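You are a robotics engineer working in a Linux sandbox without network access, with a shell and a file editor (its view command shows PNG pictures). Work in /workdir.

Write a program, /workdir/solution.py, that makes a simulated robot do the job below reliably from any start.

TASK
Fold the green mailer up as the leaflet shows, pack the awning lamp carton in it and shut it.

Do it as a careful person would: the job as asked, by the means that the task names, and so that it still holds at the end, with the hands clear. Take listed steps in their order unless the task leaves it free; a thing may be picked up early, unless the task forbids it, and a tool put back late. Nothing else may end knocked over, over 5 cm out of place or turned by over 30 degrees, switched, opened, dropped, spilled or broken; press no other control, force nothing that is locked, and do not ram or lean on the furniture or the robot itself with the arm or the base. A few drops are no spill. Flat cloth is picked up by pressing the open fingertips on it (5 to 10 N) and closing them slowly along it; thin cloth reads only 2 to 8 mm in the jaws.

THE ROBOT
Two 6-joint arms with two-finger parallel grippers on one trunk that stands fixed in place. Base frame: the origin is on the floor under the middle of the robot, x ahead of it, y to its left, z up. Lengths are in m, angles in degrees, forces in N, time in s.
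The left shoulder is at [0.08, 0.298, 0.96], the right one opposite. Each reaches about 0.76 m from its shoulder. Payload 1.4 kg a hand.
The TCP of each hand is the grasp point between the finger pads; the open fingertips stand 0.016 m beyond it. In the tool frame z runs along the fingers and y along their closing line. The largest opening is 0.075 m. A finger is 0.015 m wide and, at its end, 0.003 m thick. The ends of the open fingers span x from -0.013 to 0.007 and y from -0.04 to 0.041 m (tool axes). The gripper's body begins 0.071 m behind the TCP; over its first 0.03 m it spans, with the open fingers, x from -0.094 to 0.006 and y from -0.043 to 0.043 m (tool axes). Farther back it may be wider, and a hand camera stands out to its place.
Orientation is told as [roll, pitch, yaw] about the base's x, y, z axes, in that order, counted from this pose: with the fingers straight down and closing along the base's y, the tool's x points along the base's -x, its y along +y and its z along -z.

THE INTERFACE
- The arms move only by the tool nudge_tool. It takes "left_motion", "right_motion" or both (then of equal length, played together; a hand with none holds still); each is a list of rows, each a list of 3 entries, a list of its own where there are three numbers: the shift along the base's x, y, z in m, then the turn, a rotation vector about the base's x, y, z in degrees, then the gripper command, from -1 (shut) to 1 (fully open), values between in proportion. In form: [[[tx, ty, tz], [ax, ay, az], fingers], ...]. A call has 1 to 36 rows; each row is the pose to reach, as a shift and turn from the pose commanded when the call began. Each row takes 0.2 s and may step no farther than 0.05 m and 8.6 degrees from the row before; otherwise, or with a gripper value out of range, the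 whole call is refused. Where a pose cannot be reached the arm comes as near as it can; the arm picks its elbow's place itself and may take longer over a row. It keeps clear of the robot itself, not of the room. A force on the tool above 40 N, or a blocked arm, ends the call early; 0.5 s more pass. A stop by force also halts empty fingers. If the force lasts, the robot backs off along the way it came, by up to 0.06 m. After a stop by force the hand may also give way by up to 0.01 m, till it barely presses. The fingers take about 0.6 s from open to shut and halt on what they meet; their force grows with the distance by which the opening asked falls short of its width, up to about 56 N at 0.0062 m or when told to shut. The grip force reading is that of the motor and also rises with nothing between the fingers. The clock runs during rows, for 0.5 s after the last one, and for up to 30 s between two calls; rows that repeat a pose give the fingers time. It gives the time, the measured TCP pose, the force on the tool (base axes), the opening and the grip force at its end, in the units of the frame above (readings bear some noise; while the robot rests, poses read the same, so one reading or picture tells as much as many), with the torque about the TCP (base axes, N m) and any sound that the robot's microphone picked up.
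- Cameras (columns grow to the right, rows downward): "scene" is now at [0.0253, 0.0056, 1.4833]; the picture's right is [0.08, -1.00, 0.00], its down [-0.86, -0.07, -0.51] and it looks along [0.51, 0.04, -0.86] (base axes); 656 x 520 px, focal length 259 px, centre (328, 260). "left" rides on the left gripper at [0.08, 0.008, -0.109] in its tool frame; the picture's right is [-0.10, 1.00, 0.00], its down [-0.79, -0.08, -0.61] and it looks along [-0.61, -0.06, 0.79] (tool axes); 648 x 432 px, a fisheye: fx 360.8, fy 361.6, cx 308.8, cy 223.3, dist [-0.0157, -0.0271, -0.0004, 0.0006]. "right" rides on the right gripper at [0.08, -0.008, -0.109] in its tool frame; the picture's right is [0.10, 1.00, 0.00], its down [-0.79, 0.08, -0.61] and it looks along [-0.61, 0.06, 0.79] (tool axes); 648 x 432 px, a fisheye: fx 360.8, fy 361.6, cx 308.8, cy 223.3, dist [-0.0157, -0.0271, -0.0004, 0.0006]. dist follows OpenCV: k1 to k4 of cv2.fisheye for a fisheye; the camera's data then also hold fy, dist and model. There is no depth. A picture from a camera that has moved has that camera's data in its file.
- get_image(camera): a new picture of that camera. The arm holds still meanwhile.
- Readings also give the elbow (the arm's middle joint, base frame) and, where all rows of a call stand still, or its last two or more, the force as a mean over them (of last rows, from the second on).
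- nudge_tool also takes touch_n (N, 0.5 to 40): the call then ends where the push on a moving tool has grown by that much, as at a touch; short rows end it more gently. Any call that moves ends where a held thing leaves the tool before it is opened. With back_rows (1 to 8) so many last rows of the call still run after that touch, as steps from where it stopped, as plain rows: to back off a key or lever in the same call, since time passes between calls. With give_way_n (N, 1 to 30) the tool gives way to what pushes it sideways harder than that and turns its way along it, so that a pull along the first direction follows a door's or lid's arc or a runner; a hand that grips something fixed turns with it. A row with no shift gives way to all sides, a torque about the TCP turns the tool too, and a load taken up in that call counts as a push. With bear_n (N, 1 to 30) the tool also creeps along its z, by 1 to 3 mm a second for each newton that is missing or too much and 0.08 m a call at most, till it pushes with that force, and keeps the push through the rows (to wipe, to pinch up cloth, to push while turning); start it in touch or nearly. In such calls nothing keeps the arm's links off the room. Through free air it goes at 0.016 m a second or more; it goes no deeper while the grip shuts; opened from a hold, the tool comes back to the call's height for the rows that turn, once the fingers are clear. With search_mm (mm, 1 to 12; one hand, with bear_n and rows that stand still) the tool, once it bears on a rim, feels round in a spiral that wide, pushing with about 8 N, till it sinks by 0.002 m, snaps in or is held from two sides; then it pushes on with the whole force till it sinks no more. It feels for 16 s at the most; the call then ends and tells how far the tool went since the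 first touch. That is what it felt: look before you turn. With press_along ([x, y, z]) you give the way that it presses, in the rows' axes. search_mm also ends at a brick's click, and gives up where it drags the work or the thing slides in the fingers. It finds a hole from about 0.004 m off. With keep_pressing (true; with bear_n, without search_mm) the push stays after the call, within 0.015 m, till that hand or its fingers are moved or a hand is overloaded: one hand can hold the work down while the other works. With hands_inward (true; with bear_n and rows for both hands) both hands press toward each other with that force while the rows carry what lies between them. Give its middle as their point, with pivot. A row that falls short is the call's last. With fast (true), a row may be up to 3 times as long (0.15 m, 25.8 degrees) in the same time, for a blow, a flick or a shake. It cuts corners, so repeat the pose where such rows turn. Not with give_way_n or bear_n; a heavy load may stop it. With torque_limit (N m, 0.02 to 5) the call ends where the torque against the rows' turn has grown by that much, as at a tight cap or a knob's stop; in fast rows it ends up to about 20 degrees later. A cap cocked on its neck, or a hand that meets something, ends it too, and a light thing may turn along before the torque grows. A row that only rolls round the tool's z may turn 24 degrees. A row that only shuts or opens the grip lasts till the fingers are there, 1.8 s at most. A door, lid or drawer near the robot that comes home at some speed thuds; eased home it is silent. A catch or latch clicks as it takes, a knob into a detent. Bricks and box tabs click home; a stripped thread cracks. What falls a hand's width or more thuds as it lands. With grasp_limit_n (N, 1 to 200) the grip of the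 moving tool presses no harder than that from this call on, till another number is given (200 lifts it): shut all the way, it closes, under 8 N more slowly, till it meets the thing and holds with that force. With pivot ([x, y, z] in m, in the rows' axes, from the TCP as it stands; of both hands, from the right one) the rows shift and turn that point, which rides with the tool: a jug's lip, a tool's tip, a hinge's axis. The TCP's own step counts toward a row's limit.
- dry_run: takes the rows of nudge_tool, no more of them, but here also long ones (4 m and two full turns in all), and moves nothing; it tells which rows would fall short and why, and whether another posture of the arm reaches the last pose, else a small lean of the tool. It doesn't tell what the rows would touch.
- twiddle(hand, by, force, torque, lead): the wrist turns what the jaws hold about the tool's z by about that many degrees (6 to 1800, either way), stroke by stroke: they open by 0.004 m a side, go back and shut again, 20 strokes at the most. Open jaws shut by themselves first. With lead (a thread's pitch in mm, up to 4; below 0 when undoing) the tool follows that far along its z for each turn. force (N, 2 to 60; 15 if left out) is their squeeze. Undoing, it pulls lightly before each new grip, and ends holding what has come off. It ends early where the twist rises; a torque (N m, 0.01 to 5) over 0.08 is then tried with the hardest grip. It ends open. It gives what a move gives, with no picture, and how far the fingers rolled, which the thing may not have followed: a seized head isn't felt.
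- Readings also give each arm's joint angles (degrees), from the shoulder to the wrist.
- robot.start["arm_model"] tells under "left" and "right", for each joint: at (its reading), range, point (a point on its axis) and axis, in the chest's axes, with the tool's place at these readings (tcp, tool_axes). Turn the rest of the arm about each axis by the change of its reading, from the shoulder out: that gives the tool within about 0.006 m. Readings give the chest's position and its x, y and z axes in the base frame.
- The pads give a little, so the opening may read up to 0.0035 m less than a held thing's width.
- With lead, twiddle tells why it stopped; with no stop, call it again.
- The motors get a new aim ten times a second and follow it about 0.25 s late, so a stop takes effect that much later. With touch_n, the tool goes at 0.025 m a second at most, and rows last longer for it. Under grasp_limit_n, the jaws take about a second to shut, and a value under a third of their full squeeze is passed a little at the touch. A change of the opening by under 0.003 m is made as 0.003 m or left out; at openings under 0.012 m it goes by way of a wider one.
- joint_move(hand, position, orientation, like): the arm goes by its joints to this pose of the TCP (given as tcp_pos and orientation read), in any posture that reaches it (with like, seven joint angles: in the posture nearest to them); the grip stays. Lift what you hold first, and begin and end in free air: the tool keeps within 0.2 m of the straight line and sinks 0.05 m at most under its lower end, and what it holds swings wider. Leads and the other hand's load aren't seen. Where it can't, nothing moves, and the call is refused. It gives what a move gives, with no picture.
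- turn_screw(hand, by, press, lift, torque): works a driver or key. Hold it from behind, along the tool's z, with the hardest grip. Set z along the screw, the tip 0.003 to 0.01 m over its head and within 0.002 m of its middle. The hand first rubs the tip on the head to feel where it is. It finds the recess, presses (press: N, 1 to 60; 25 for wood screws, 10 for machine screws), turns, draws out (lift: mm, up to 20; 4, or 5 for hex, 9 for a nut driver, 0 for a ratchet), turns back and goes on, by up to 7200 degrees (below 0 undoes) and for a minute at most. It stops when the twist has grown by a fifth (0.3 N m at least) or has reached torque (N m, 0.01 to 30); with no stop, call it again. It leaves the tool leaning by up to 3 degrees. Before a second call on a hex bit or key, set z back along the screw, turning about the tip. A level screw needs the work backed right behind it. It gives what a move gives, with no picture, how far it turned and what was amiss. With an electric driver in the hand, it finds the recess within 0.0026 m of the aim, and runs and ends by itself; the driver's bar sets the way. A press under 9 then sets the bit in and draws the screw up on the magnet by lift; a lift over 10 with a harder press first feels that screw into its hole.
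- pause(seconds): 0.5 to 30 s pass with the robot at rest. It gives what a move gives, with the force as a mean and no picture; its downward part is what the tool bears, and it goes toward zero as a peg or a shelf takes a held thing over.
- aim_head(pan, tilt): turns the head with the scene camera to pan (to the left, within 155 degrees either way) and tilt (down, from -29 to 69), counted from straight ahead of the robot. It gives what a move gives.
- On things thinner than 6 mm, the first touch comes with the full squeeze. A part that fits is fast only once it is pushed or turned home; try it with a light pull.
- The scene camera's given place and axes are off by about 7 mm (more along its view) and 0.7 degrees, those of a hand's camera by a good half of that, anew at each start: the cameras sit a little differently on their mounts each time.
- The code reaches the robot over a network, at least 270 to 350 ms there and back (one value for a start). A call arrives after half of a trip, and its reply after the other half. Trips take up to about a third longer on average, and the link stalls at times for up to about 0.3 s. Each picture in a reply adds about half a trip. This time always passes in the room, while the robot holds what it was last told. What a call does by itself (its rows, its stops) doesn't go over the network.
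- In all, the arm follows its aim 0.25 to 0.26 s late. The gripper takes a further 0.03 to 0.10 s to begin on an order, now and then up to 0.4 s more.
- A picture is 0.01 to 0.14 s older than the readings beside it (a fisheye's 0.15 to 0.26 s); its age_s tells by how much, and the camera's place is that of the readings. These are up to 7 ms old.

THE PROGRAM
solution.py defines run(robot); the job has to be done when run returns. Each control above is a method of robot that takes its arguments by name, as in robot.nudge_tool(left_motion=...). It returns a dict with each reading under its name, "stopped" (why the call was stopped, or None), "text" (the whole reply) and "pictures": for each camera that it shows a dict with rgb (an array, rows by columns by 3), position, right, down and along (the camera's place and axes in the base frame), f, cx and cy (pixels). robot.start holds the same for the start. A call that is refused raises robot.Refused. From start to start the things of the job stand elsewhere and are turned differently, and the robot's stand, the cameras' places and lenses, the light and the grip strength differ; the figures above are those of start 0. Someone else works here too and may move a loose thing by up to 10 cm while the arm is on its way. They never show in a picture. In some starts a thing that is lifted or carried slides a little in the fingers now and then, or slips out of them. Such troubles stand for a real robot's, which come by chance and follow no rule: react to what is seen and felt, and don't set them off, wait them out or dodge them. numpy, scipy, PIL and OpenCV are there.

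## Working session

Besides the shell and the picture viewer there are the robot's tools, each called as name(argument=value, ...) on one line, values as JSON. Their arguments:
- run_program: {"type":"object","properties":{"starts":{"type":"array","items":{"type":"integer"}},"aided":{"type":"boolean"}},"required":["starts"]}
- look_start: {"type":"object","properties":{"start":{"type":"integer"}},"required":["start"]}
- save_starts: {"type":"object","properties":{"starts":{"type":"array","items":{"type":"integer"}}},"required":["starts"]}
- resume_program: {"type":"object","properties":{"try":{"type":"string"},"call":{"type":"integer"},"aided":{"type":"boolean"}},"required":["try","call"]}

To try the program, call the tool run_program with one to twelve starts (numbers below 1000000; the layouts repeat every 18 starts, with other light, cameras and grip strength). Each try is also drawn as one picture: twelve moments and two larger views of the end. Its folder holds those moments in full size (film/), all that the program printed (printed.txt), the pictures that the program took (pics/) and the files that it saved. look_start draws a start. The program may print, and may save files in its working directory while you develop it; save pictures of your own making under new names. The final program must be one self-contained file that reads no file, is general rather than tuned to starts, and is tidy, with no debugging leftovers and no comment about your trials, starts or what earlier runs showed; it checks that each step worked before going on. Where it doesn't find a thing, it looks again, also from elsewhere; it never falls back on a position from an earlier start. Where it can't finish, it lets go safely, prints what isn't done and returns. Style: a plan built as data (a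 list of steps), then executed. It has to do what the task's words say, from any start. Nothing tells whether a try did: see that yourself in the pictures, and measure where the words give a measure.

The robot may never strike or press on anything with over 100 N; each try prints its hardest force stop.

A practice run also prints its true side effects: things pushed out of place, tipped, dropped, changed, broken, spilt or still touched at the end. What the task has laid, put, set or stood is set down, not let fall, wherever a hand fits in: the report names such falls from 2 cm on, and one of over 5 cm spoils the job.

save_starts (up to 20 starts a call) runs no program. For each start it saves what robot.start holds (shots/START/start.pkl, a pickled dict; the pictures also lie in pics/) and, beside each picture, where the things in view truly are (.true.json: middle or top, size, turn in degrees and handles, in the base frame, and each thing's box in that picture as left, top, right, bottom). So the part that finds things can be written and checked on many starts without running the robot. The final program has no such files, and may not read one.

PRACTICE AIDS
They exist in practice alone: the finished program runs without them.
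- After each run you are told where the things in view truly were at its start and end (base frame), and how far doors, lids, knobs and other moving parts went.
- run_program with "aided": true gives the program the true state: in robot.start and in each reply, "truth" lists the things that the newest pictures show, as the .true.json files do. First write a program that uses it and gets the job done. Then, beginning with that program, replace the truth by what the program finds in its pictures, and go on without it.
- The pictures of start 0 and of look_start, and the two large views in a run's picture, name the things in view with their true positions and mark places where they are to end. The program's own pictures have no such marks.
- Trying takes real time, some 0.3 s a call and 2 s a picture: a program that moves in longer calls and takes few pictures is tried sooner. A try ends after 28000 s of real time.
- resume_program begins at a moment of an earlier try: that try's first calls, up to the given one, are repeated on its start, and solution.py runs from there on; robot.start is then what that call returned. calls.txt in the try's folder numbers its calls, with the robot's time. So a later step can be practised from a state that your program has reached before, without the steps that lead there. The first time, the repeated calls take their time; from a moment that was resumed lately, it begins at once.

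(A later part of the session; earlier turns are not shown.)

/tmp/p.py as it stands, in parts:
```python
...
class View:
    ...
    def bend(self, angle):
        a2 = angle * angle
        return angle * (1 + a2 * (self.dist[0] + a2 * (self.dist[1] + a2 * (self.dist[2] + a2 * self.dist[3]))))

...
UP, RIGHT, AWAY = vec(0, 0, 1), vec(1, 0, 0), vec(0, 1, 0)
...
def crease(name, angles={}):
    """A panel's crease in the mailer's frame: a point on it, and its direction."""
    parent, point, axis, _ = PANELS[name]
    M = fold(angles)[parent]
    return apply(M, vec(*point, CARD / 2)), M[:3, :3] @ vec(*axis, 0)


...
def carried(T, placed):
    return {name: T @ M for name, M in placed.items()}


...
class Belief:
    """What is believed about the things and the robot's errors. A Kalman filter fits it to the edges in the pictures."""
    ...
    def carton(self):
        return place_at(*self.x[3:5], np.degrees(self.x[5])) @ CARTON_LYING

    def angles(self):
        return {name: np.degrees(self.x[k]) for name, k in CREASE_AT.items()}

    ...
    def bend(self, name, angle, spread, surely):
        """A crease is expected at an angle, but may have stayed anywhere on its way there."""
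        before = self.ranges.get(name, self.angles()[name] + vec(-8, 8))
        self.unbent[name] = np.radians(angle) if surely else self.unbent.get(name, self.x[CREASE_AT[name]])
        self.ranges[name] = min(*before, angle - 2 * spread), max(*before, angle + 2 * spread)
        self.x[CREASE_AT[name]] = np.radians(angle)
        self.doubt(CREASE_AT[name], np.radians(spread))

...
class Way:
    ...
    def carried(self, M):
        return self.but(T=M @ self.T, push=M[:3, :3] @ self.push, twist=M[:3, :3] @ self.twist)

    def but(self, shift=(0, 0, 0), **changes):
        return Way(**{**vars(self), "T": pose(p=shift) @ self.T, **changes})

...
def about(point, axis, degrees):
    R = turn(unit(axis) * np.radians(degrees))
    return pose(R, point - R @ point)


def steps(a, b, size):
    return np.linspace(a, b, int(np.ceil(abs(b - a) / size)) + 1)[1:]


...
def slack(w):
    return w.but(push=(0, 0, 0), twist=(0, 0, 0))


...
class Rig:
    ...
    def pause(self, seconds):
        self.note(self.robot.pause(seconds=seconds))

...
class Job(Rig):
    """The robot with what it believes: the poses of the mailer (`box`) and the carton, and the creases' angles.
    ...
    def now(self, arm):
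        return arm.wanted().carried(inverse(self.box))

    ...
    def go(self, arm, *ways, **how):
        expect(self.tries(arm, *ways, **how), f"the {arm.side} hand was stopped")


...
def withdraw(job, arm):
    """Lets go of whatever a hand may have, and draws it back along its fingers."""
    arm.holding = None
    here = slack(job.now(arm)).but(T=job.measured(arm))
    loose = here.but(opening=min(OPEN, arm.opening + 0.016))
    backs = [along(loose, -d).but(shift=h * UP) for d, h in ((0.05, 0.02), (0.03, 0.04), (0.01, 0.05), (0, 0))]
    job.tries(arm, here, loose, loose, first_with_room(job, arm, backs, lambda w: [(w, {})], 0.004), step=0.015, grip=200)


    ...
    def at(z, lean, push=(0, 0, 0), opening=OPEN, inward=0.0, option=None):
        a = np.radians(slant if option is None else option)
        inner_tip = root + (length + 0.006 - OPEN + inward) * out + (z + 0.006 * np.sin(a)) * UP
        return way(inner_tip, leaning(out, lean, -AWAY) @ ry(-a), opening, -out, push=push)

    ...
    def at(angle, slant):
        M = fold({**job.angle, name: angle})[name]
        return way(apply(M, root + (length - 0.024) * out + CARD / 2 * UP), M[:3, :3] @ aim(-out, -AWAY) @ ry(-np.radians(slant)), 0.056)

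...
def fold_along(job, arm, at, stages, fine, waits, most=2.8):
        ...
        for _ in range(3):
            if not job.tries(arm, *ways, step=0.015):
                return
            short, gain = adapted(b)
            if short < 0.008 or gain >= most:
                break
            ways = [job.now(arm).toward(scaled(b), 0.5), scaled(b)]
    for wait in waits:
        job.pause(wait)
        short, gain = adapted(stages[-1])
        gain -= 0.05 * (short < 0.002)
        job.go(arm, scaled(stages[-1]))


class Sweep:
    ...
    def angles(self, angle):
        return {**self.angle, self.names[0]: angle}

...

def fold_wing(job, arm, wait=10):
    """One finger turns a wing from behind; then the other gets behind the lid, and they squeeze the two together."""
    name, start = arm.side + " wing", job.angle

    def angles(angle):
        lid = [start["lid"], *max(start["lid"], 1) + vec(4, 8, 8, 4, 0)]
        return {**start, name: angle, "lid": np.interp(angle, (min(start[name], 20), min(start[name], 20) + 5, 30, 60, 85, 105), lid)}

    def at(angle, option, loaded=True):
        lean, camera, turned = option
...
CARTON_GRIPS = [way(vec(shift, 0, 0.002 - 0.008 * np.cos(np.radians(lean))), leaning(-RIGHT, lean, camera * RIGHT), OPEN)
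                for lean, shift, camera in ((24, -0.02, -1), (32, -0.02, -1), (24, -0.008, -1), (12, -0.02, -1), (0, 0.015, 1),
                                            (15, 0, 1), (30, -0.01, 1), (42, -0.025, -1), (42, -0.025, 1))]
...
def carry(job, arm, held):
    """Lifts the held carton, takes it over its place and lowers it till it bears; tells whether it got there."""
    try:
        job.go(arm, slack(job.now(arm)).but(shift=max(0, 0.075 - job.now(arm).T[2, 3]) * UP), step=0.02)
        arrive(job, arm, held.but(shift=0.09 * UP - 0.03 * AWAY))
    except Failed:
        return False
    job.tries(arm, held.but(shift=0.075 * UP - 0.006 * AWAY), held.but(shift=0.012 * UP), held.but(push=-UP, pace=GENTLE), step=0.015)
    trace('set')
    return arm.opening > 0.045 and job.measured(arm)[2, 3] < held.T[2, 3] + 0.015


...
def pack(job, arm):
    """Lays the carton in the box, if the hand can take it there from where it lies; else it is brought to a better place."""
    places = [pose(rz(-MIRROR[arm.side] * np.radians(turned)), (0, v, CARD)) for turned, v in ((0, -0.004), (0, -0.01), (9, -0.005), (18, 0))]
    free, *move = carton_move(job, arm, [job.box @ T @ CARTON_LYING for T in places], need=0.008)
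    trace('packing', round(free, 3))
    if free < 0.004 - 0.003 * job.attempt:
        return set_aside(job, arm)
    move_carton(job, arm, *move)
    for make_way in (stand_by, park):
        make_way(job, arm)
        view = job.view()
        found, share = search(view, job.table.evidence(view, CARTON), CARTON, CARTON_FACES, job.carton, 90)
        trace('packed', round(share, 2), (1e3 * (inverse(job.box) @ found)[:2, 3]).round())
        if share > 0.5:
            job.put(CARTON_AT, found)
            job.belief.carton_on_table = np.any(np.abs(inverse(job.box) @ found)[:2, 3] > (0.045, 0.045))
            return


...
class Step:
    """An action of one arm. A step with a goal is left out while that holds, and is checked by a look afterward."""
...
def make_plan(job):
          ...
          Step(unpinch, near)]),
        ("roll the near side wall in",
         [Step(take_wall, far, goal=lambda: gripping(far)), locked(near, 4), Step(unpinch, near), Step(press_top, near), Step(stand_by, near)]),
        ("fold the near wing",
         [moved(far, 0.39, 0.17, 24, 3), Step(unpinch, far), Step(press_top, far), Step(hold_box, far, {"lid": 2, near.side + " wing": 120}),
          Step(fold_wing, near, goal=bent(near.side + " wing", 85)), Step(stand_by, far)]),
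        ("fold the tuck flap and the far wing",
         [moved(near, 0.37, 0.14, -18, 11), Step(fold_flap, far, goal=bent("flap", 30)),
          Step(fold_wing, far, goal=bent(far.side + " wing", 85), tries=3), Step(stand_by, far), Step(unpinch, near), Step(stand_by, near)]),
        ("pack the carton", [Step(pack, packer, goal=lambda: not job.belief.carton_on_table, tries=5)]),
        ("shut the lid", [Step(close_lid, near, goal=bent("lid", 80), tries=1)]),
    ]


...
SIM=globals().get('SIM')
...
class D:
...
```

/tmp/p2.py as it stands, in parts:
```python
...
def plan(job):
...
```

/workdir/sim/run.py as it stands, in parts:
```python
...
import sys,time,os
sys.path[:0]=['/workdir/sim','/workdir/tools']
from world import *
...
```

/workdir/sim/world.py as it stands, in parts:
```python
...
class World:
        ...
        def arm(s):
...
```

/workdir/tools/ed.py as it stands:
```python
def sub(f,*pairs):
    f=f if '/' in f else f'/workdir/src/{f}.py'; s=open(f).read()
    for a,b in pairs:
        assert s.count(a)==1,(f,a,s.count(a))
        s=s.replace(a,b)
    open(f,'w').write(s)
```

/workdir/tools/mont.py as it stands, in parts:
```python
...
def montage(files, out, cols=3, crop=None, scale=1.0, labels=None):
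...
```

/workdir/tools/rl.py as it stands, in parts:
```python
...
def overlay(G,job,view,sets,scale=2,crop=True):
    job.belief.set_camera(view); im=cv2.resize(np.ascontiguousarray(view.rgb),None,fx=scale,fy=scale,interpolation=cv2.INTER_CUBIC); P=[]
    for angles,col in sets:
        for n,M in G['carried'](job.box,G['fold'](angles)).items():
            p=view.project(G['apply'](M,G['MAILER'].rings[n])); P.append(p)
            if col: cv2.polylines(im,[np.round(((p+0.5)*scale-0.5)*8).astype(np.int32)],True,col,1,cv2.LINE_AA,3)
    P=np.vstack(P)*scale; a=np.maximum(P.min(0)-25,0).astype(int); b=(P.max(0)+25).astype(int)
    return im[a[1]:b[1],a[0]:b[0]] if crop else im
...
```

```bash
cd /workdir; python3 - <<'E'
import sys; sys.path.insert(0,'/workdir/tools')
from ed import sub
sub('src/lid.py',
('''def fold_wing(job, arm, wait=10):
    """One finger turns a wing from behind; then the other gets behind the lid, and they squeeze the two together."""''',
'''def fold_wing(job, arm, back=0):
    """One finger turns a wing from behind; then the other gets behind the lid, and they squeeze the two together.
    They may bend the lid back by an angle meanwhile, to leave the box wider open."""'''),
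('''    job.pause(wait)
    free = at(85, option, False)
    job.go(arm, *[at(a, option, False) for a in steps(170, 85, 12)], free.but(shift=0.03 * arm.out), step=0.015, grip=200)
''','''
    def leant(w, angle, force=0):
        return w.but(push=force * AWAY).carried(about(*crease("lid", start), -angle))

    squeezed, opened = at(170, option, False).but(opening=0), [at(a, option, False) for a in steps(170, 85, 12)]
    job.bend({"lid": angles(170)["lid"] - 0.45 * back}, 3)
    job.go(arm, *[leant(squeezed, t * back, t * back / 15) for t in (0.3, 0.6, 1)], step=0.015)
    job.pause(10)
    job.go(arm, *[leant(w, 0.45 * back) for w in (squeezed, *opened, opened[-1].but(shift=0.03 * arm.out))], step=0.015, grip=200)
'''))
sub('src/plan.py',('Step(fold_wing, far, goal','Step(fold_wing, far, 26, goal'))
sub('src/carton.py',
("(24, -0.008, -1), (12, -0.02, -1)","(24, -0.004, -1), (32, -0.004, -1), (12, -0.02, -1)"),
("((0, -0.004), (0, -0.01), (9, -0.005), (18, 0))","((0, -0.004), (0, -0.012), (9, -0.009), (17, -0.005))"),
("free < 0.004 - 0.003 * job.attempt","free < 0.001 - 0.007 * job.attempt"),
('''        job.go(arm, slack(job.now(arm)).but(shift=max(0, 0.075 - job.now(arm).T[2, 3]) * UP), step=0.02)
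''','''        here = slack(job.now(arm))
        job.go(arm, here.but(shift=0.012 * UP, pace=0.002), here.but(shift=max(0.012, 0.075 - here.T[2, 3]) * UP), step=0.02)
'''))
E
tools/bx.sh /tmp/p.py; cat > /tmp/w/dbg.py <<'E'
_fit=Belief.fit
def fit(self,canvases):
    r=_fit(self,canvases); D.views=[c.view for c in canvases]; return r
Belief.fit=fit
_l2=Job.look
def look2(self,*a):
    r=_l2(self,*a)
    if D.calls>=SIM.P.get('pic',1e9) and not hasattr(D,'done'):
        D.done=1; sys.path.insert(0,'/workdir/tools'); import rl
        rl.montage([rl.fit(rl.overlay(globals(),self,v,[({**self.angle,**D.angles},(0,255,255)),(self.angle,(255,0,0))],4 if v.side is None else 2),660,440) for v in D.views],'/workdir/out/m.png',cols=2,labels=['']*3)
    return r
Job.look=look2
E
tools/bx.sh /tmp/p2.py /tmp/w/dbg.py; OMP_NUM_THREADS=1 python3 sim/run.py /tmp/p2.py 2 film=0 frm=11 pic=368 | cut -c1-190 | tail -42
```

```text
    look 351 l [528,126,527,122,527,122] box[1,0]+0 carton[5,-1]-0 l[1,0,-1]  
  dragged [353] 667s @367,142,-109 l[-51,-66,42]w2 
    look 354 l [528,125,528,125,528,125] box[1,0]+0 carton[3,-2]+0 l[1,0,-1]  
== fold_flap r [356] 669s @363,144,-109  
    look 358 r [546,181] box[2,0]-0 carton[4,-3]+0 r[-4,2,-3]  
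  pinched [362] 679s @364,149,-109 l[-52,-66,39]w2 r[70,78,248]w2 lid=-3 flap=4 LW=100 RW=0
  folded (-30, 55, -1) [363] 684s @374,146,-110 l[-49,-66,39]w2 r[70,82,180]w2 back=84 lid=-24 flap=116
  let go [365] 689s @367,148,-109 l[-49,-66,38]w2 r[120,51,268]w30 back=89 lid=-8 flap=54
    look 365 r [394,231,387,212,387,213] box[1,1]+0 carton[5,-2]-0 r[-2,2,1] flap:38/54 
== fold_wing r [367] 689s @366,148,-109  
    look 368 r [572,135,567,190,570,134] box[2,0]-0 carton[4,-3]+0 r[-3,1,-1] flap:37/55 
  turned (80, 1, 15) [371] 700s @367,151,-109 l[-50,-66,35]w2 r[93,54,146]w47 lid=-0 flap=58 RW=91
  squeezed [372] 703s @369,157,-108 l[-50,-66,36]w2 r[82,63,146]w4 RW=176
    look 375 r [553,215,554,215,554,215] box[2,0]+0 carton[4,-2]-0 r[-3,1,-2] flap:38/60 
== stand_by r [377] 719s @369,155,-109  lid=-7 RW=101
== unpinch l [378] 725s @369,155,-109  
  let go [379] 727s @369,155,-109 l[-77,-66,107]w30 
== stand_by l [379] 727s @369,155,-109  
STAGE 12 pack the carton
== pack r [380] 732s @369,155,-109  
      packing 0.007
    look 381 r [566,172,565,172,566,172] box[2,0]+0 carton[4,-2]-0 r[-3,-1,-2] flap:37/60 RW:97/101 
  taken [385] 739s @369,155,-109 r[363,79,13]w52 
    look 387 r [254,33] box[2,0]-0 r[-2,2,-1] flap:37/60 RW:97/101 
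  set [390] 754s @370,155,-109 r[25,-15,16]w52 
  packed 0.85 [  4. -10.] [393] 761s @370,155,-109  
    look 393 r [463,314,463,341,465,312] box[2,0]-0 r[-1,1,-1] flap:37/60 RW:97/101 
STAGE 13 shut the lid
== close_lid l [395] 761s @370,155,-109  
    look 397 l [465,111,476,124] box[2,-1]-0 l[1,1,-3]  
  lowered (-0.02, 14, 18) (120, 55, 0.005) [400] 774s @370,155,-109 l[19,-33,148]w46 lid=43 flap=72
    look 402 r [338,217] box[2,-1]-0 r[-3,0,-1]  
  backs [405] 784s @370,155,-109 l[19,-33,147]w46 r[28,74,53]w0 
  turned [406] 788s @369,155,-109 l[19,-29,118]w41 r[27,73,54]w0 lid=54 flap=112
  entered [407] 792s @370,155,-110 l[19,-37,86]w45 r[27,72,54]w0 lid=71 flap=115
  shut [409] 798s @363,158,-111 l[21,-63,59]w60 r[24,76,54]w0 lid=91 flap=88
    look 414 rl [443,412,385,443,412,383] box[2,0]-0 r[-2,0,0] l[1,2,-1] lid:87/92 RW:110/101 
    look 417 l [445,385,445,385] box[2,0]-0 l[1,1,-1] lid:87/92 RW:110/101 
The mailer is folded, packed and shut.
END front=89 back=90 lid=92 flap=88 LO=90 LI=90 LW=100 RO=90 RI=90 RW=101 carton [3,-15,19] 0 849s

sim 849 real 77 {'k': 0.93, 'mu_f': 0.52, 'mu_c': 0.49, 'sett': 0.58}
```

View /workdir/out/m.png

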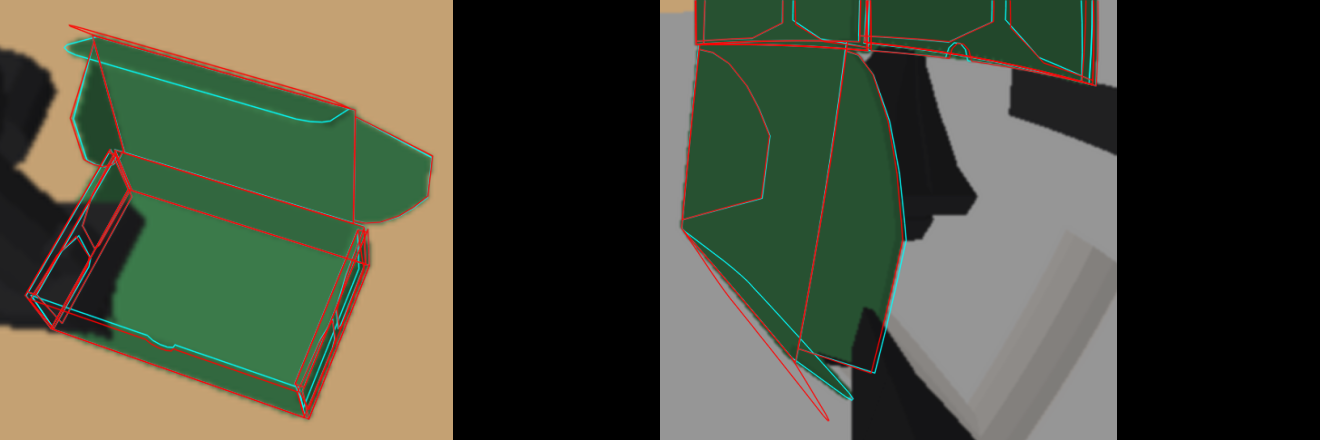

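```bash
cd /workdir; ls; wc -l src/*.py exp/dev.py; ls /tmp/snap | tr '\n' ' '; cat tools/sum.sh tools/bg.sh; ps aux | grep sim/run | head
```

```text
exp
old
out
pics
runs
shots
sim
solution.py
src
start0
tools
   183 src/belief.py
    38 src/body.py
    43 src/cam.py
   121 src/carton.py
   373 src/folds.py
   203 src/hands.py
     1 src/head.py
    90 src/job.py
   134 src/kin.py
   145 src/lid.py
   136 src/model.py
   204 src/motion.py
    48 src/mount.py
   199 src/plan.py
   146 src/route.py
   173 src/sight.py
    36 src/table.py
   107 exp/dev.py
  2380 total
0_0.pkl 0_1.pkl 0_10.pkl 0_11.pkl 0_12.pkl 0_13.pkl 0_2.pkl 0_3.pkl 0_4.pkl 0_5.pkl 0_6.pkl 0_7.pkl 0_8.pkl 0_9.pkl 10_0.pkl 10_1.pkl 10_10.pkl 10_11.pkl 10_12.pkl 10_13.pkl 10_2.pkl 10_3.pkl 10_4.pkl 10_5.pkl 10_6.pkl 10_7.pkl 10_8.pkl 10_9.pkl 11_0.pkl 11_1.pkl 11_10.pkl 11_11.pkl 11_12.pkl 11_13.pkl 11_2.pkl 11_3.pkl 11_4.pkl 11_5.pkl 11_6.pkl 11_7.pkl 11_8.pkl 11_9.pkl 12_0.pkl 12_1.pkl 12_10.pkl 12_11.pkl 12_12.pkl 12_13.pkl 12_2.pkl 12_3.pkl 12_4.pkl 12_5.pkl 12_6.pkl 12_7.pkl 12_8.pkl 12_9.pkl 13_0.pkl 13_1.pkl 13_10.pkl 13_11.pkl 13_12.pkl 13_13.pkl 13_2.pkl 13_3.pkl 13_4.pkl 13_5.pkl 13_6.pkl 13_7.pkl 13_8.pkl 13_9.pkl 14_0.pkl 14_1.pkl 14_10.pkl 14_11.pkl 14_12.pkl 14_13.pkl 14_2.pkl 14_3.pkl 14_4.pkl 14_5.pkl 14_6.pkl 14_7.pkl 14_8.pkl 14_9.pkl 15_0.pkl 15_1.pkl 15_10.pkl 15_11.pkl 15_12.pkl 15_13.pkl 15_2.pkl 15_3.pkl 15_4.pkl 15_5.pkl 15_6.pkl 15_7.pkl 15_8.pkl 15_9.pkl 16_0.pkl 16_1.pkl 16_10.pkl 16_11.pkl 16_12.pkl 16_13.pkl 16_2.pkl 16_3.pkl 16_4.pkl 16_5.pkl 16_6.pkl 16_7.pkl 16_8.pkl 16_9.pkl 17_0.pkl 17_1.pkl 17_10.pkl 17_11.pkl 17_12.pkl 17_13.pkl 17_2.pkl 17_3.pkl 17_4.pkl 17_5.pkl 17_6.pkl 17_7.pkl 17_8.pkl 17_9.pkl 1_0.pkl 1_1.pkl 1_10.pkl 1_11.pkl 1_12.pkl 1_2.pkl 1_3.pkl 1_4.pkl 1_5.pkl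 1_6.pkl 1_7.pkl 1_8.pkl 1_9.pkl 2_0.pkl 2_1.pkl 2_10.pkl 2_11.pkl 2_12.pkl 2_13.pkl 2_2.pkl 2_3.pkl 2_4.pkl 2_5.pkl 2_6.pkl 2_7.pkl 2_8.pkl 2_9.pkl 3_0.pkl 3_1.pkl 3_10.pkl 3_11.pkl 3_12.pkl 3_13.pkl 3_2.pkl 3_3.pkl 3_4.pkl 3_5.pkl 3_6.pkl 3_7.pkl 3_8.pkl 3_9.pkl 4_0.pkl 5_0.pkl 5_1.pkl 5_10.pkl 5_11.pkl 5_12.pkl 5_13.pkl 5_2.pkl 5_3.pkl 5_4.pkl 5_5.pkl 5_6.pkl 5_7.pkl 5_8.pkl 5_9.pkl 6_0.pkl 6_1.pkl 6_10.pkl 6_11.pkl 6_12.pkl 6_13.pkl 6_2.pkl 6_3.pkl 6_4.pkl 6_5.pkl 6_6.pkl 6_7.pkl 6_8.pkl 6_9.pkl 7_0.pkl 7_1.pkl 7_10.pkl 7_11.pkl 7_12.pkl 7_13.pkl 7_2.pkl 7_3.pkl 7_4.pkl 7_5.pkl 7_6.pkl 7_7.pkl 7_8.pkl 7_9.pkl 8_0.pkl 8_1.pkl 8_2.pkl 8_3.pkl 8_4.pkl 8_5.pkl 8_6.pkl 9_0.pkl 9_1.pkl 9_10.pkl 9_11.pkl 9_12.pkl 9_13.pkl 9_2.pkl 9_3.pkl 9_4.pkl 9_5.pkl 9_6.pkl 9_7.pkl 9_8.pkl 9_9.pkl #!/bin/bash
# usage: sum.sh prog "opts" starts... : one line per start
p=$1; o=$2; shift; shift; export OMP_NUM_THREADS=1 OPENBLAS_NUM_THREADS=1; echo "$@" | tr ' ' '\n' | xargs -P2 -I{} sh -c "python3 /workdir/sim/run.py $p {} $o > /tmp/o{}.txt 2>&1"
for s in "$@"; do python3 /workdir/tools/one.py $s /tmp/o$s.txt; done
#!/bin/bash
# usage: bg.sh "opts" starts... : own-sim batch in the background -> /tmp/batch.txt, logs /tmp/b/
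cp /tmp/p.py /tmp/pb.py; o=$1; shift; rm -rf /tmp/b; mkdir -p /tmp/b
(nice -n 19 /workdir/tools/sum.sh /tmp/pb.py "film=0 $o" "$@" > /tmp/batch.txt 2>&1; cp /tmp/o[0-9]*.txt /tmp/b/) > /dev/null 2>&1 &
agent    15248  0.0  0.0   4320  2644 ?        S    12:19   0:00 grep sim/run
```

```bash
cd /workdir; cat src/folds.py
```

```text
# How stiff the creases are, in N m for each radian.
CREASE_STIFFNESS = {"front": 0.3, "back": 0.34, "lid": 0.28, "flap": 0.26, "ear": 0.058, "outer": 0.133, "wing": 0.12}


def rest_after(angle):
    """Where a crease springs back to."""
    return 0.59 * max(0, angle - 15)


def spring(name, angle, start):
    """The moment with which a crease resists when it is folded on from where it rested."""
    sense = np.sign(angle - start)
    bent = sense * angle - max(sense * start, 0.59 * (sense * angle - 15))
    return sense * CREASE_STIFFNESS[name.split()[-1]] * np.radians(bent + min(5, bent))


# Points on the shut fingers, from their tip. The profile gives z, the x of their back, and their half thickness.
FINGER_PROFILE = np.array([(-0.07, -0.094, 0.027), (-0.055, -0.075, 0.025), (-0.033, -0.045, 0.016), (-0.0111, -0.026, 0.0073),
                           (0.016, -0.0076, 0.0025)])
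SHUT_FINGERS = np.array([(x, side * np.interp(z, *FINGER_PROFILE[:, [0, 2]].T), z - TIP) for z in np.linspace(-0.07, 0.016, 44)
                         for x in np.linspace(np.interp(z, *FINGER_PROFILE[:, :2].T), 0.006, 9) for side in (-1, 1)]
                        + [(x, y, z - TIP) for x in np.linspace(-0.094, 0.006, 6) for y in (-0.043, 0.043) for z in (-0.071, -0.08, -0.09)])


def behind(names, angles, point, R, sense=1):
    """Where the tip of shut fingers is when they touch panels from outside, as near to a point of the first as can be."""
    placed = fold(angles)
    tip, normal = apply(placed[names[0]], point), sense * placed[names[0]][:3, 2]
    sunk = 0.0
    for name in names:
        points = apply(inverse(placed[name]), tip + SHUT_FINGERS @ R.T)
        sunk = max([sunk, *CARD / 2 + sense * (points[MAILER.beside(name, points) < 0, 2] - CARD / 2)])
    return tip - sunk * normal, normal


def fold_along(job, arm, at, stages, fine, waits, most=2.8):
    """Follows a course in stages and waits at its end; `at` gives a loaded way and the direction in which it advances.
    Where the hand trails, the card is stiffer than thought, and it pushes harder; where the card yields, it pushes less."""
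    gain = 1.0

    def scaled(x):
        w, onward = at(x)
        return w.but(push=w.push + (gain - 1) * (w.push @ onward) * onward)

    def adapted(x):
        """How far the hand is short of a point of the course, and the gain that makes up for it."""
        goal, onward = at(x)
        short, force = (goal.T - job.measured(arm))[:3, 3] @ onward, goal.push @ onward
        J = onward @ job.box[:3, :3].T @ jacobian(arm.side, arm.joints + arm.offset)[:3]
        trace('stage', round(x), 'short', round(short * 1e3), 'gain', round(gain, 2))
        return short, np.clip(gain + np.clip(short / (J / JOINT_STIFFNESS @ J), -2, 2) * force / (force ** 2 + 6), 0.7, most)

    for a, b in zip(stages, stages[1:]):
        ways = list(map(scaled, steps(a, b, fine)))
        for _ in range(3):
            if not job.tries(arm, *ways, step=0.015):
                return
            short, gain = adapted(b)
            if short < 0.008 or gain >= most:
                break
            ways = [job.now(arm).toward(scaled(b), 0.5), scaled(b)]
    for wait in waits:
        job.pause(wait)
        short, gain = adapted(stages[-1])
        gain -= 0.05 * (short < 0.002)
        job.go(arm, scaled(stages[-1]))


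class Sweep:
    """The course of shut fingers that fold a panel from behind. They touch at `near`, or toward `far` while the table
    is in the way, and turn from the first of two postures to the last. At first they may `wedge` in with some more force,
    so that the panel's edge does not slip on them."""

    def __init__(self, job, names, near, far, start, to, postures, wedge=0):
        self.angle, self.names, self.near, self.far = dict(job.angle), names, vec(*near, 0), vec(*far, 0)
        self.start, self.to, self.postures, self.wedge = start, to, [pose(R) for R in postures], wedge
        M = self.placed(start)[names[0]]
        outward = M[:3, :3] @ unit(self.far - self.near)
        self.flat = M[2, 2] > 0.8
        self.aside = unit(outward * (1, 1, 0)) if self.flat else unit(0.6 * outward - M[:3, 2] * (1, 1, 0))

    def angles(self, angle):
        return {**self.angle, self.names[0]: angle}

    def placed(self, angle):
        return fold(self.angles(angle))

    def end(self, angle):
        return apply(self.placed(angle)[self.names[-1]], self.far)

    def at(self, angle, loaded=True):
        R = blend(self.postures[0], self.postures[-1], max(0, angle - self.start) / (self.to - self.start))[:3, :3]
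        lowest = 0.005 + self.flat * (angle < 90) * 0.85 * (self.end(min(angle, 60)) - self.end(self.start))[2]
        for t in np.linspace(0, 1, 25):
            tip, normal = behind(self.names, self.angles(angle), self.near + t * (self.far - self.near), R)
            if tip[2] >= lowest:
                break
        on_edge = np.clip(normal @ R[:, 2] / -0.3, 0, 1)
        toward = unit(normal - 0.65 * on_edge * (normal @ R[:, 2]) * R[:, 2])
        pivot, axis = crease(self.names[0], self.angle)
        lever = max(np.cross(tip + on_edge * (self.end(angle) - tip) - pivot, toward) @ axis, 0.03)
        moment = spring(self.names[0], angle, self.angle[self.names[0]])
        wedging = np.interp(angle - self.start, (15, 45), (self.wedge, 0)) * self.aside
        return way(np.maximum(tip, (-1, -1, 0.004)), R, 0, push=loaded * (toward * moment / lever - wedging))

    def samples(self):
        return [(self.at(a), self.angles(a)) for a in np.linspace(self.to, self.start, 5)]

    def waiting(self, height=0.05):
        return self.at(self.start, False).but(shift=0.018 * self.aside + height * UP)

    def approach(self):
        under = self.at(self.start, False)
        if self.flat:
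            return slip_under(under, self.aside)
        return [under.but(shift=a * self.aside + h * UP, pace=pace) for a, h, pace in ((0.018, 0.015, STEADY), (0.013, 0.003, GENTLE), (0, 0, 0.006))]

    def follow(self, job, arm, approach, waits=()):
        job.bend({self.names[0]: max(self.start, rest_after(self.to) * (1 + sum(waits) / 270))}, 7)
        job.go(arm, *approach, *map(self.at, steps(self.start, self.start + 20, 7)), step=0.015)
        trace('started')
        stages = [self.start + 20, *np.arange(self.to, min(self.start + 40, self.to - 1), -35)[::-1]]
        fold_along(job, arm, lambda a: (self.at(a), unit(self.at(a).push)), stages, 7, waits)
        rest = rest_after(self.to) - 10
        free = self.at(rest, False)
        job.go(arm, *[self.at(a, False) for a in steps(self.to, rest, 25)], along(free, -0.03).but(shift=0.01 * UP),
               along(free, -0.04).but(shift=0.06 * UP), step=0.02)


def sweep(job, arm, names, near, far, options, to):
    """Shut fingers get behind a panel and fold it; an option is one posture, or a first and a last."""

    def course(option):
        spots = [vec(*spot) * (MIRROR[arm.side], 1) for spot in (near, far)]
        return Sweep(job, [f"{arm.side} {name}" for name in names], *spots, job.angle[f"{arm.side} {names[0]}"], to, np.reshape(option, (-1, 3, 3)))

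    def ways_of(c):
        return [*c.samples(), (c.waiting(0), {}), (c.waiting(), {})]

    option = first_with_room(job, arm, options, lambda o: ways_of(course(o)))
    arrive(job, arm, course(option).waiting(), course(option).names[0])
    seen = course(option)
    expect(seen.end(seen.start)[2] > 0.006, f"the {seen.names[-1]} lies flat")
    seen.follow(job, arm, seen.approach())


def slanted(R, slants):
    return [R @ ry(-np.radians(a)) for a in slants]


def fold_back_ear(job, arm):
    sweep(job, arm, ["back ear"], (0.147, 0.093), (0.1665, 0.093), slanted(leaning(arm.out, 40, -AWAY), range(0, 41, 4)), 170)


def fold_front_ear(job, arm):
    out = arm.out
    options = [(leaning(k * out - AWAY, lean, camera), leaning(out, lean, camera))
               for lean in (20, 30) for k in (2.5, 1.2) for camera in (out - 0.5 * AWAY, out, out - AWAY)]
    sweep(job, arm, ["front ear"], (0.15, -0.095), (0.166, -0.095), options, 168)


def fold_outer_wall(job, arm):
    sweep(job, arm, ["outer", "top", "inner"], (0.158, -0.005), (0.238, -0.005), slanted(leaning(arm.out, 45, -AWAY), range(8, 41, 4)), 92)


def rock(job, arm, degrees=14):
    """Presses the raised lid down a little, so that the blank rocks on its back crease and the front comes off the table.
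    Gives the ways back."""

    def at(option, sunk):
        spot, R = option
        return way(behind(["lid"], {**job.angle, "back": job.angle["back"] - sunk}, vec(*spot, CARD), R, -1)[0], R, 0)

    options = [((u * MIRROR[arm.side], v), leaning(toward, lean, toward)) for v in (0.17, 0.15) for u in (0.05, 0.03)
               for lean in (25, 35, 45) for toward in (unit(arm.out - AWAY), unit(0.5 * arm.out - AWAY))]
    option = first_with_room(job, arm, options, lambda o: [
        (at(o, sunk), {"back": job.angle["back"] - max(0, sunk)}) for sunk in (-25, 0, degrees)])
    arrive(job, arm, at(option, -25))
    job.go(arm, *[at(option, sunk) for sunk in steps(-25, degrees, 4)], step=0.008)
    trace('rocked')
    return [at(option, sunk) for sunk in steps(degrees, -20, 4)]


def raise_front(job, arm, to=148):
    """While the other hand rocks the blank backward, the fingers get under the front wall; then the other hand
    presses the floor down, and they fold the wall over."""
    helper, s, flat = job.other(arm), MIRROR[arm.side], job.angle["front"] < 12
    start = 33 if flat else job.angle["front"]

    def course_of(u, lean, first, last):
        postures = [leaning(-AWAY, a, arm.out) @ ry(-np.radians(slant)) for a, slant in ((lean, first), (30, last))]
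        return Sweep(job, ["front"], (s * u, -0.119), (s * u, -0.1285), start, to, postures, 3)

    def entry(c):
        R = c.postures[0][:3, :3]
        tips = [behind(c.names, c.angles(20), c.far + d * AWAY, R)[0] for d in np.arange(0, 0.06, 0.001)]
        return way(min(tips, key=lambda tip: abs((tip + SHUT_FINGERS @ R.T)[:, 2].min() - 0.001)) + 0.009 * AWAY, R, 0)

    def rooms_of(option):
        c, press = option
        yield from (room(job, helper, press, c.placed(a), partner=c.at(to)) for a in (to, 110, 90, 75, 60))
        yield from (room(job, arm, w, fold(angles), partner=press) for w, angles in c.samples())
        yield from (room(job, arm, entry(c).but(shift=-0.024 * AWAY + h * UP), partner=press) for h in (0.01, 0.05))

    course, press = best_of([(course_of(u, lean, *slants), holding(job, helper, vec(s * (u - 0.008), 0.026, 0), posture, 21, -0.15 * AWAY))
                             for lean in (29, 22, 15) for u in (0.03, 0.0) for slants in ((20, 42), (28, 50), (15, 35))
                             for posture in ((80, 30, 60), (90, 35, 90), (70, 35, 70), (90, 44, 90), (80, 25, 40))], rooms_of, 0.015)
    if flat:
        under = entry(course)
        arrive(job, arm, under.but(shift=-0.02 * AWAY + 0.07 * UP))
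        job.go(arm, under.but(shift=-0.027 * AWAY + 0.045 * UP))
        back_up = rock(job, helper)
        job.go(arm, under.but(shift=-0.024 * AWAY + 0.012 * UP), under.but(shift=0.006 * UP, pace=0.008), under.but(shift=-0.001 * UP, pace=GENTLE),
               *[under.but(shift=-0.001 * UP, push=t * (2.5 * AWAY - 4 * UP)) for t in (0.3, 0.7, 1)], step=0.015)
        trace('under')
        job.go(helper, *back_up, step=0.008)
        job.put(MAILER_AT, job.box @ pose(p=((job.measured(arm) - under.T)[1, 3] + 0.009) * AWAY), 0.005)
        travel(job, helper, slack(press).but(shift=0.07 * UP))
    else:
        arrive(job, arm, course.waiting())
        arrive(job, helper, slack(press).but(shift=0.07 * UP))
    bear_down(job, helper, press, 0.008)
    wedged = job.now(arm).but(push=5.5 * AWAY - UP)
    approach = [job.now(arm).toward(wedged, 0.5), *[wedged.toward(course.at(start), t) for t in (0, 0.3, 0.6, 1)]] if flat else course.approach()
    job.bend({side + " front ear": -14 for side in SIDES}, 14)
    course.follow(job, arm, approach, (2, 3, 5, 8, 11))
    let_go(job, helper)


def turn_back(job, arm, options, press, need):
    """Pinches a back ear and turns the back wall up by it, pressing the ear down on the floor with some force.
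    An option is the wall's and the ear's last angle, and the fingers' slant from the ear's length toward the wall's top.
    Gives the ways by which the wall is let back to an angle."""
    name, start = arm.side + " back ear", job.angle

    def angles(t, option):
        return {**start, "back": (1 - t) * start["back"] + t * option[0], name: start[name] + min(1, 2 * t) * (option[1] - start[name])}

    def at(t, option, loaded=True):
        now, slant = angles(t, option), np.radians(option[2])
        M = fold(now)[name]
        R = M[:3, :3] @ aim(-np.cos(slant) * arm.out - np.sin(slant) * AWAY, np.sin(slant) * arm.out - np.cos(slant) * AWAY)
        w = way(apply(M, (EAR_U + 0.04) * arm.out + vec(0, HALF_V + 0.03, CARD / 2)) + 0.008 * R[:, 2], R, 0)
        push = -loaded * min(1, 4 * t) * (0.25 + 0.75 * t ** 6) * min(press, 0.055 / give(job, arm, w, UP)) * UP
        moment = loaded * spring("back", now["back"], start["back"]) * (1 - (press > 0) * t ** 6)
        return w.but(push=push, twist=moment * RIGHT + np.cross(-0.05 * arm.out, push))

    option = first_with_room(job, arm, options, lambda o: [
        (along(at(0, o), -0.06).but(opening=0.04), {}), (at(0, o).but(opening=0.04), {}), (at(1, o), angles(1, o))], need)
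    pinch(job, arm, lambda: at(0, option, False), "back", name)
    start = dict(job.angle)
    job.bend({"back": option[0], name: option[1]}, 2)
    path = [at(t, option) for t in steps(0, 1, 0.05)]
    job.go(arm, *path, path[-1], step=0.015)
    trace('stands', option)
    return lambda angle: [at(t, option, False) for t in steps(1, max(0, (angle - start["back"]) / (option[0] - start["back"])), 0.15)]


def raise_back(job, arm, wait):
    """Folds the back wall up as far as the hand can take it from where it rests."""
    name = arm.side + " back ear"
    wall, ear = job.angle["back"], job.angle[name]
    options = [(to, bent, slant) for to in (91, 84, 77, 70, 60, 50) for bent in (90, 72) for slant in range(56, -9, -8) if to > wall + 5]
    ways_back = turn_back(job, arm, options, 0, 0.007)
    if wait:
        job.pause(wait)
    rest = rest_after(job.angle["back"]) * (1 + wait / 240)
    job.bend({"back": max(wall, rest - 3), name: ear}, 7)
    job.go(arm, *ways_back(rest), step=0.015)
    unpinch(job, arm)


def stand_back(job, arm):
    """Holds the back wall upright and the mailer down."""
    ear = min(job.angle[arm.side + " back ear"], 88)
    turn_back(job, arm, [(90, bent, slant) for bent in (ear, 80, 72) for slant in range(48, 23, -4)], 16, 0.008)
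    arm.keep_holding()


def set_back(job, arm, to=88.3):
    """Turns the held back wall to where neither its corners nor its ears are in the way of the side walls' tops."""
    point, axis = crease("back")
    before, held, wall = arm.measured(), job.now(arm), job.angle["back"]
    if wall > to + 1.6:
        pressed = np.cross(apply(held.T, TIP * UP) - point, held.push) @ axis
        held = held.but(twist=held.twist + 0.5 * (spring("back", to, 40) - pressed - held.twist @ axis) * axis)
    for _ in range(3):
        if abs(job.angle["back"] - to) > 1.6:
            held = held.carried(about(point, axis, to - job.angle["back"]))
            job.go(arm, held, held)
            arm.keep_holding()
            job.bend({"back": wall + np.degrees(rotvec(arm.measured()[:3, :3] @ before[:3, :3].T)) @ job.box[:3, :3] @ axis}, 1)
            trace('back set', round(wall, 1), round(job.angle["back"], 1))


# The course of a roll: all three creases together, the outer wall, the hand's lean, its push inward and down.
ROLL = np.array([(100, 30, 55, 0.3, 0), (140, 55, 55, 0.5, 0), (158, 72, 48, 1.2, 0.3), (178, 91, 30, 2.2, 0.8),
                 (205, 91, 18, 1, 1.8), (235, 91, 0, 0, 2), (270, 91, 0, 0, 2)])


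def roll(job, arm):
    """One finger rolls the inner wall over the ears and down while the other raises the outer wall; then they squeeze the two."""
    names = outer, _, inner = [f"{arm.side} {n}" for n in ("outer", "top", "inner")]

    def course(turned):
        return [np.interp(turned, ROLL[:, 0], column) for column in ROLL.T[1:]]

    def angles(turned):
        rise, done = course(turned)[0], min(1, (turned - first.sum()) / max(20, 150 - first.sum()))
        return dict(zip(names, (1 - done) * first * turned / first.sum() + done * vec(rise, (turned - rise) / 2, (turned - rise) / 2)))

    def at(turned, slant, loaded=True):
        _, lean, inward, down = course(turned)
        R, placed = leaning(arm.out, lean, -AWAY) @ ry(-np.radians(slant)), fold(angles(turned))
        tip = behind([inner], angles(turned), (INNER_U + 0.044) * arm.out - 0.012 * AWAY, R)[0]
        across = R[:, 1] * np.sign(R[:, 1] @ arm.out)
        to_wall = -apply(inverse(placed[outer]), tip)[2] / min(-1e-3, placed[outer][:3, 2] @ across)
        opening = np.interp(turned, (145, 165), (OPEN, min(OPEN, to_wall)))
        return way(tip, R, opening, -arm.out, push=-loaded * (inward * arm.out + down * UP))

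    def beside_it(slant):
        return at(first.sum(), slant, False).but(shift=0.02 * arm.out)

    first = vec(*(job.angle[name] for name in names))
    slant = first_with_room(job, arm, range(6, 35, 4), lambda g: [(beside_it(g), {})] + [(at(a, g), angles(a)) for a in (140, 160, 200, 235, 270)])
    arrive(job, arm, beside_it(slant).but(shift=0.02 * arm.out + 0.03 * UP), outer, inner)
    first = vec(*(job.angle[name] for name in names))
    if "back" not in job.belief.fixed:
        set_back(job, job.other(arm))
    job.bend(dict(zip(names, np.maximum(first, (50, 15, 20)))), 12)
    job.go(arm, beside_it(slant), *[at(a, slant) for a in steps(first.sum(), 180, 7)], step=0.015, grip=20)
    trace('over')
    job.go(arm, *[at(a, slant) for a in steps(180, 225, 6)], step=0.015)
    trace('half')
    job.go(arm, *[at(a, slant) for a in steps(225, 270, 6)], *[at(270, slant).but(opening=0)] * 3, step=0.015)
    trace('squeezed')
    job.bend(dict(zip(names, (50, 38, 68))), 10, surely=True)
    home = at(270, slant, False).but(opening=0)
    for k in range(4):
        if 0.0105 < arm.opening < 0.035:
            job.go(arm, *[home.carried(about(apply(home.T, TIP * UP), AWAY, k * a)) for a in (0, 1, 2, 0, -2, -1, 0, 0)], grip=200)
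            trace('hard')
    expect(0.004 < arm.opening < 0.015, f"the {inner} wall has not gone down")


def lock_wall(job, arm, clicks):
    """Rolls a side wall, and rocks it with a light grip till so many tabs have clicked into their slots. The hand keeps hold."""
    roll(job, arm)
    here = slack(job.now(arm))
    tip = apply(here.T, TIP * UP)
    for k in range(6):
        if job.clicks >= clicks:
            break
        if k in (2, 4):
            job.go(arm, here, here, here, grip=200)
        rocked = [here.carried(about(tip, AWAY, a * (1 + k / 5))) for a in (0, 0, 0, 2, 4, 2, 0, -2, -4, -2, 0)]
        job.go(arm, *[w.but(push=-2 * UP) for w in rocked], grip=4 + k % 2 * 3)
        trace('seat', k)
    job.go(arm, here, here, grip=200)
    expect(job.clicks >= clicks, f"the {arm.side} tabs have not clicked")
    job.fix({name: 90 for name in ("front", "back", *[f"{arm.side} {n}" for n in ("front ear", "back ear", "outer", "top", "inner")])})


def press_top(job, arm):
    """Shut fingers press a doubled wall's top down."""
    options = [way(0.1035 * arm.out + vec(0, -0.01, 0.068), leaning(-AWAY, lean, -AWAY), 0) for lean in (10, 20, 30)]
    w = first_with_room(job, arm, options, lambda w: [(w.but(shift=0.02 * UP), {})])
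    arrive(job, arm, w.but(shift=0.035 * UP))
    job.tries(arm, w.but(shift=0.012 * UP), w.but(pace=GENTLE), *[w.but(push=-f * UP) for f in (2, 5, 8, 11, 14, 17, 17, 17)])
    trace('pressed')
    job.go(arm, w, w.but(shift=0.04 * UP))
```

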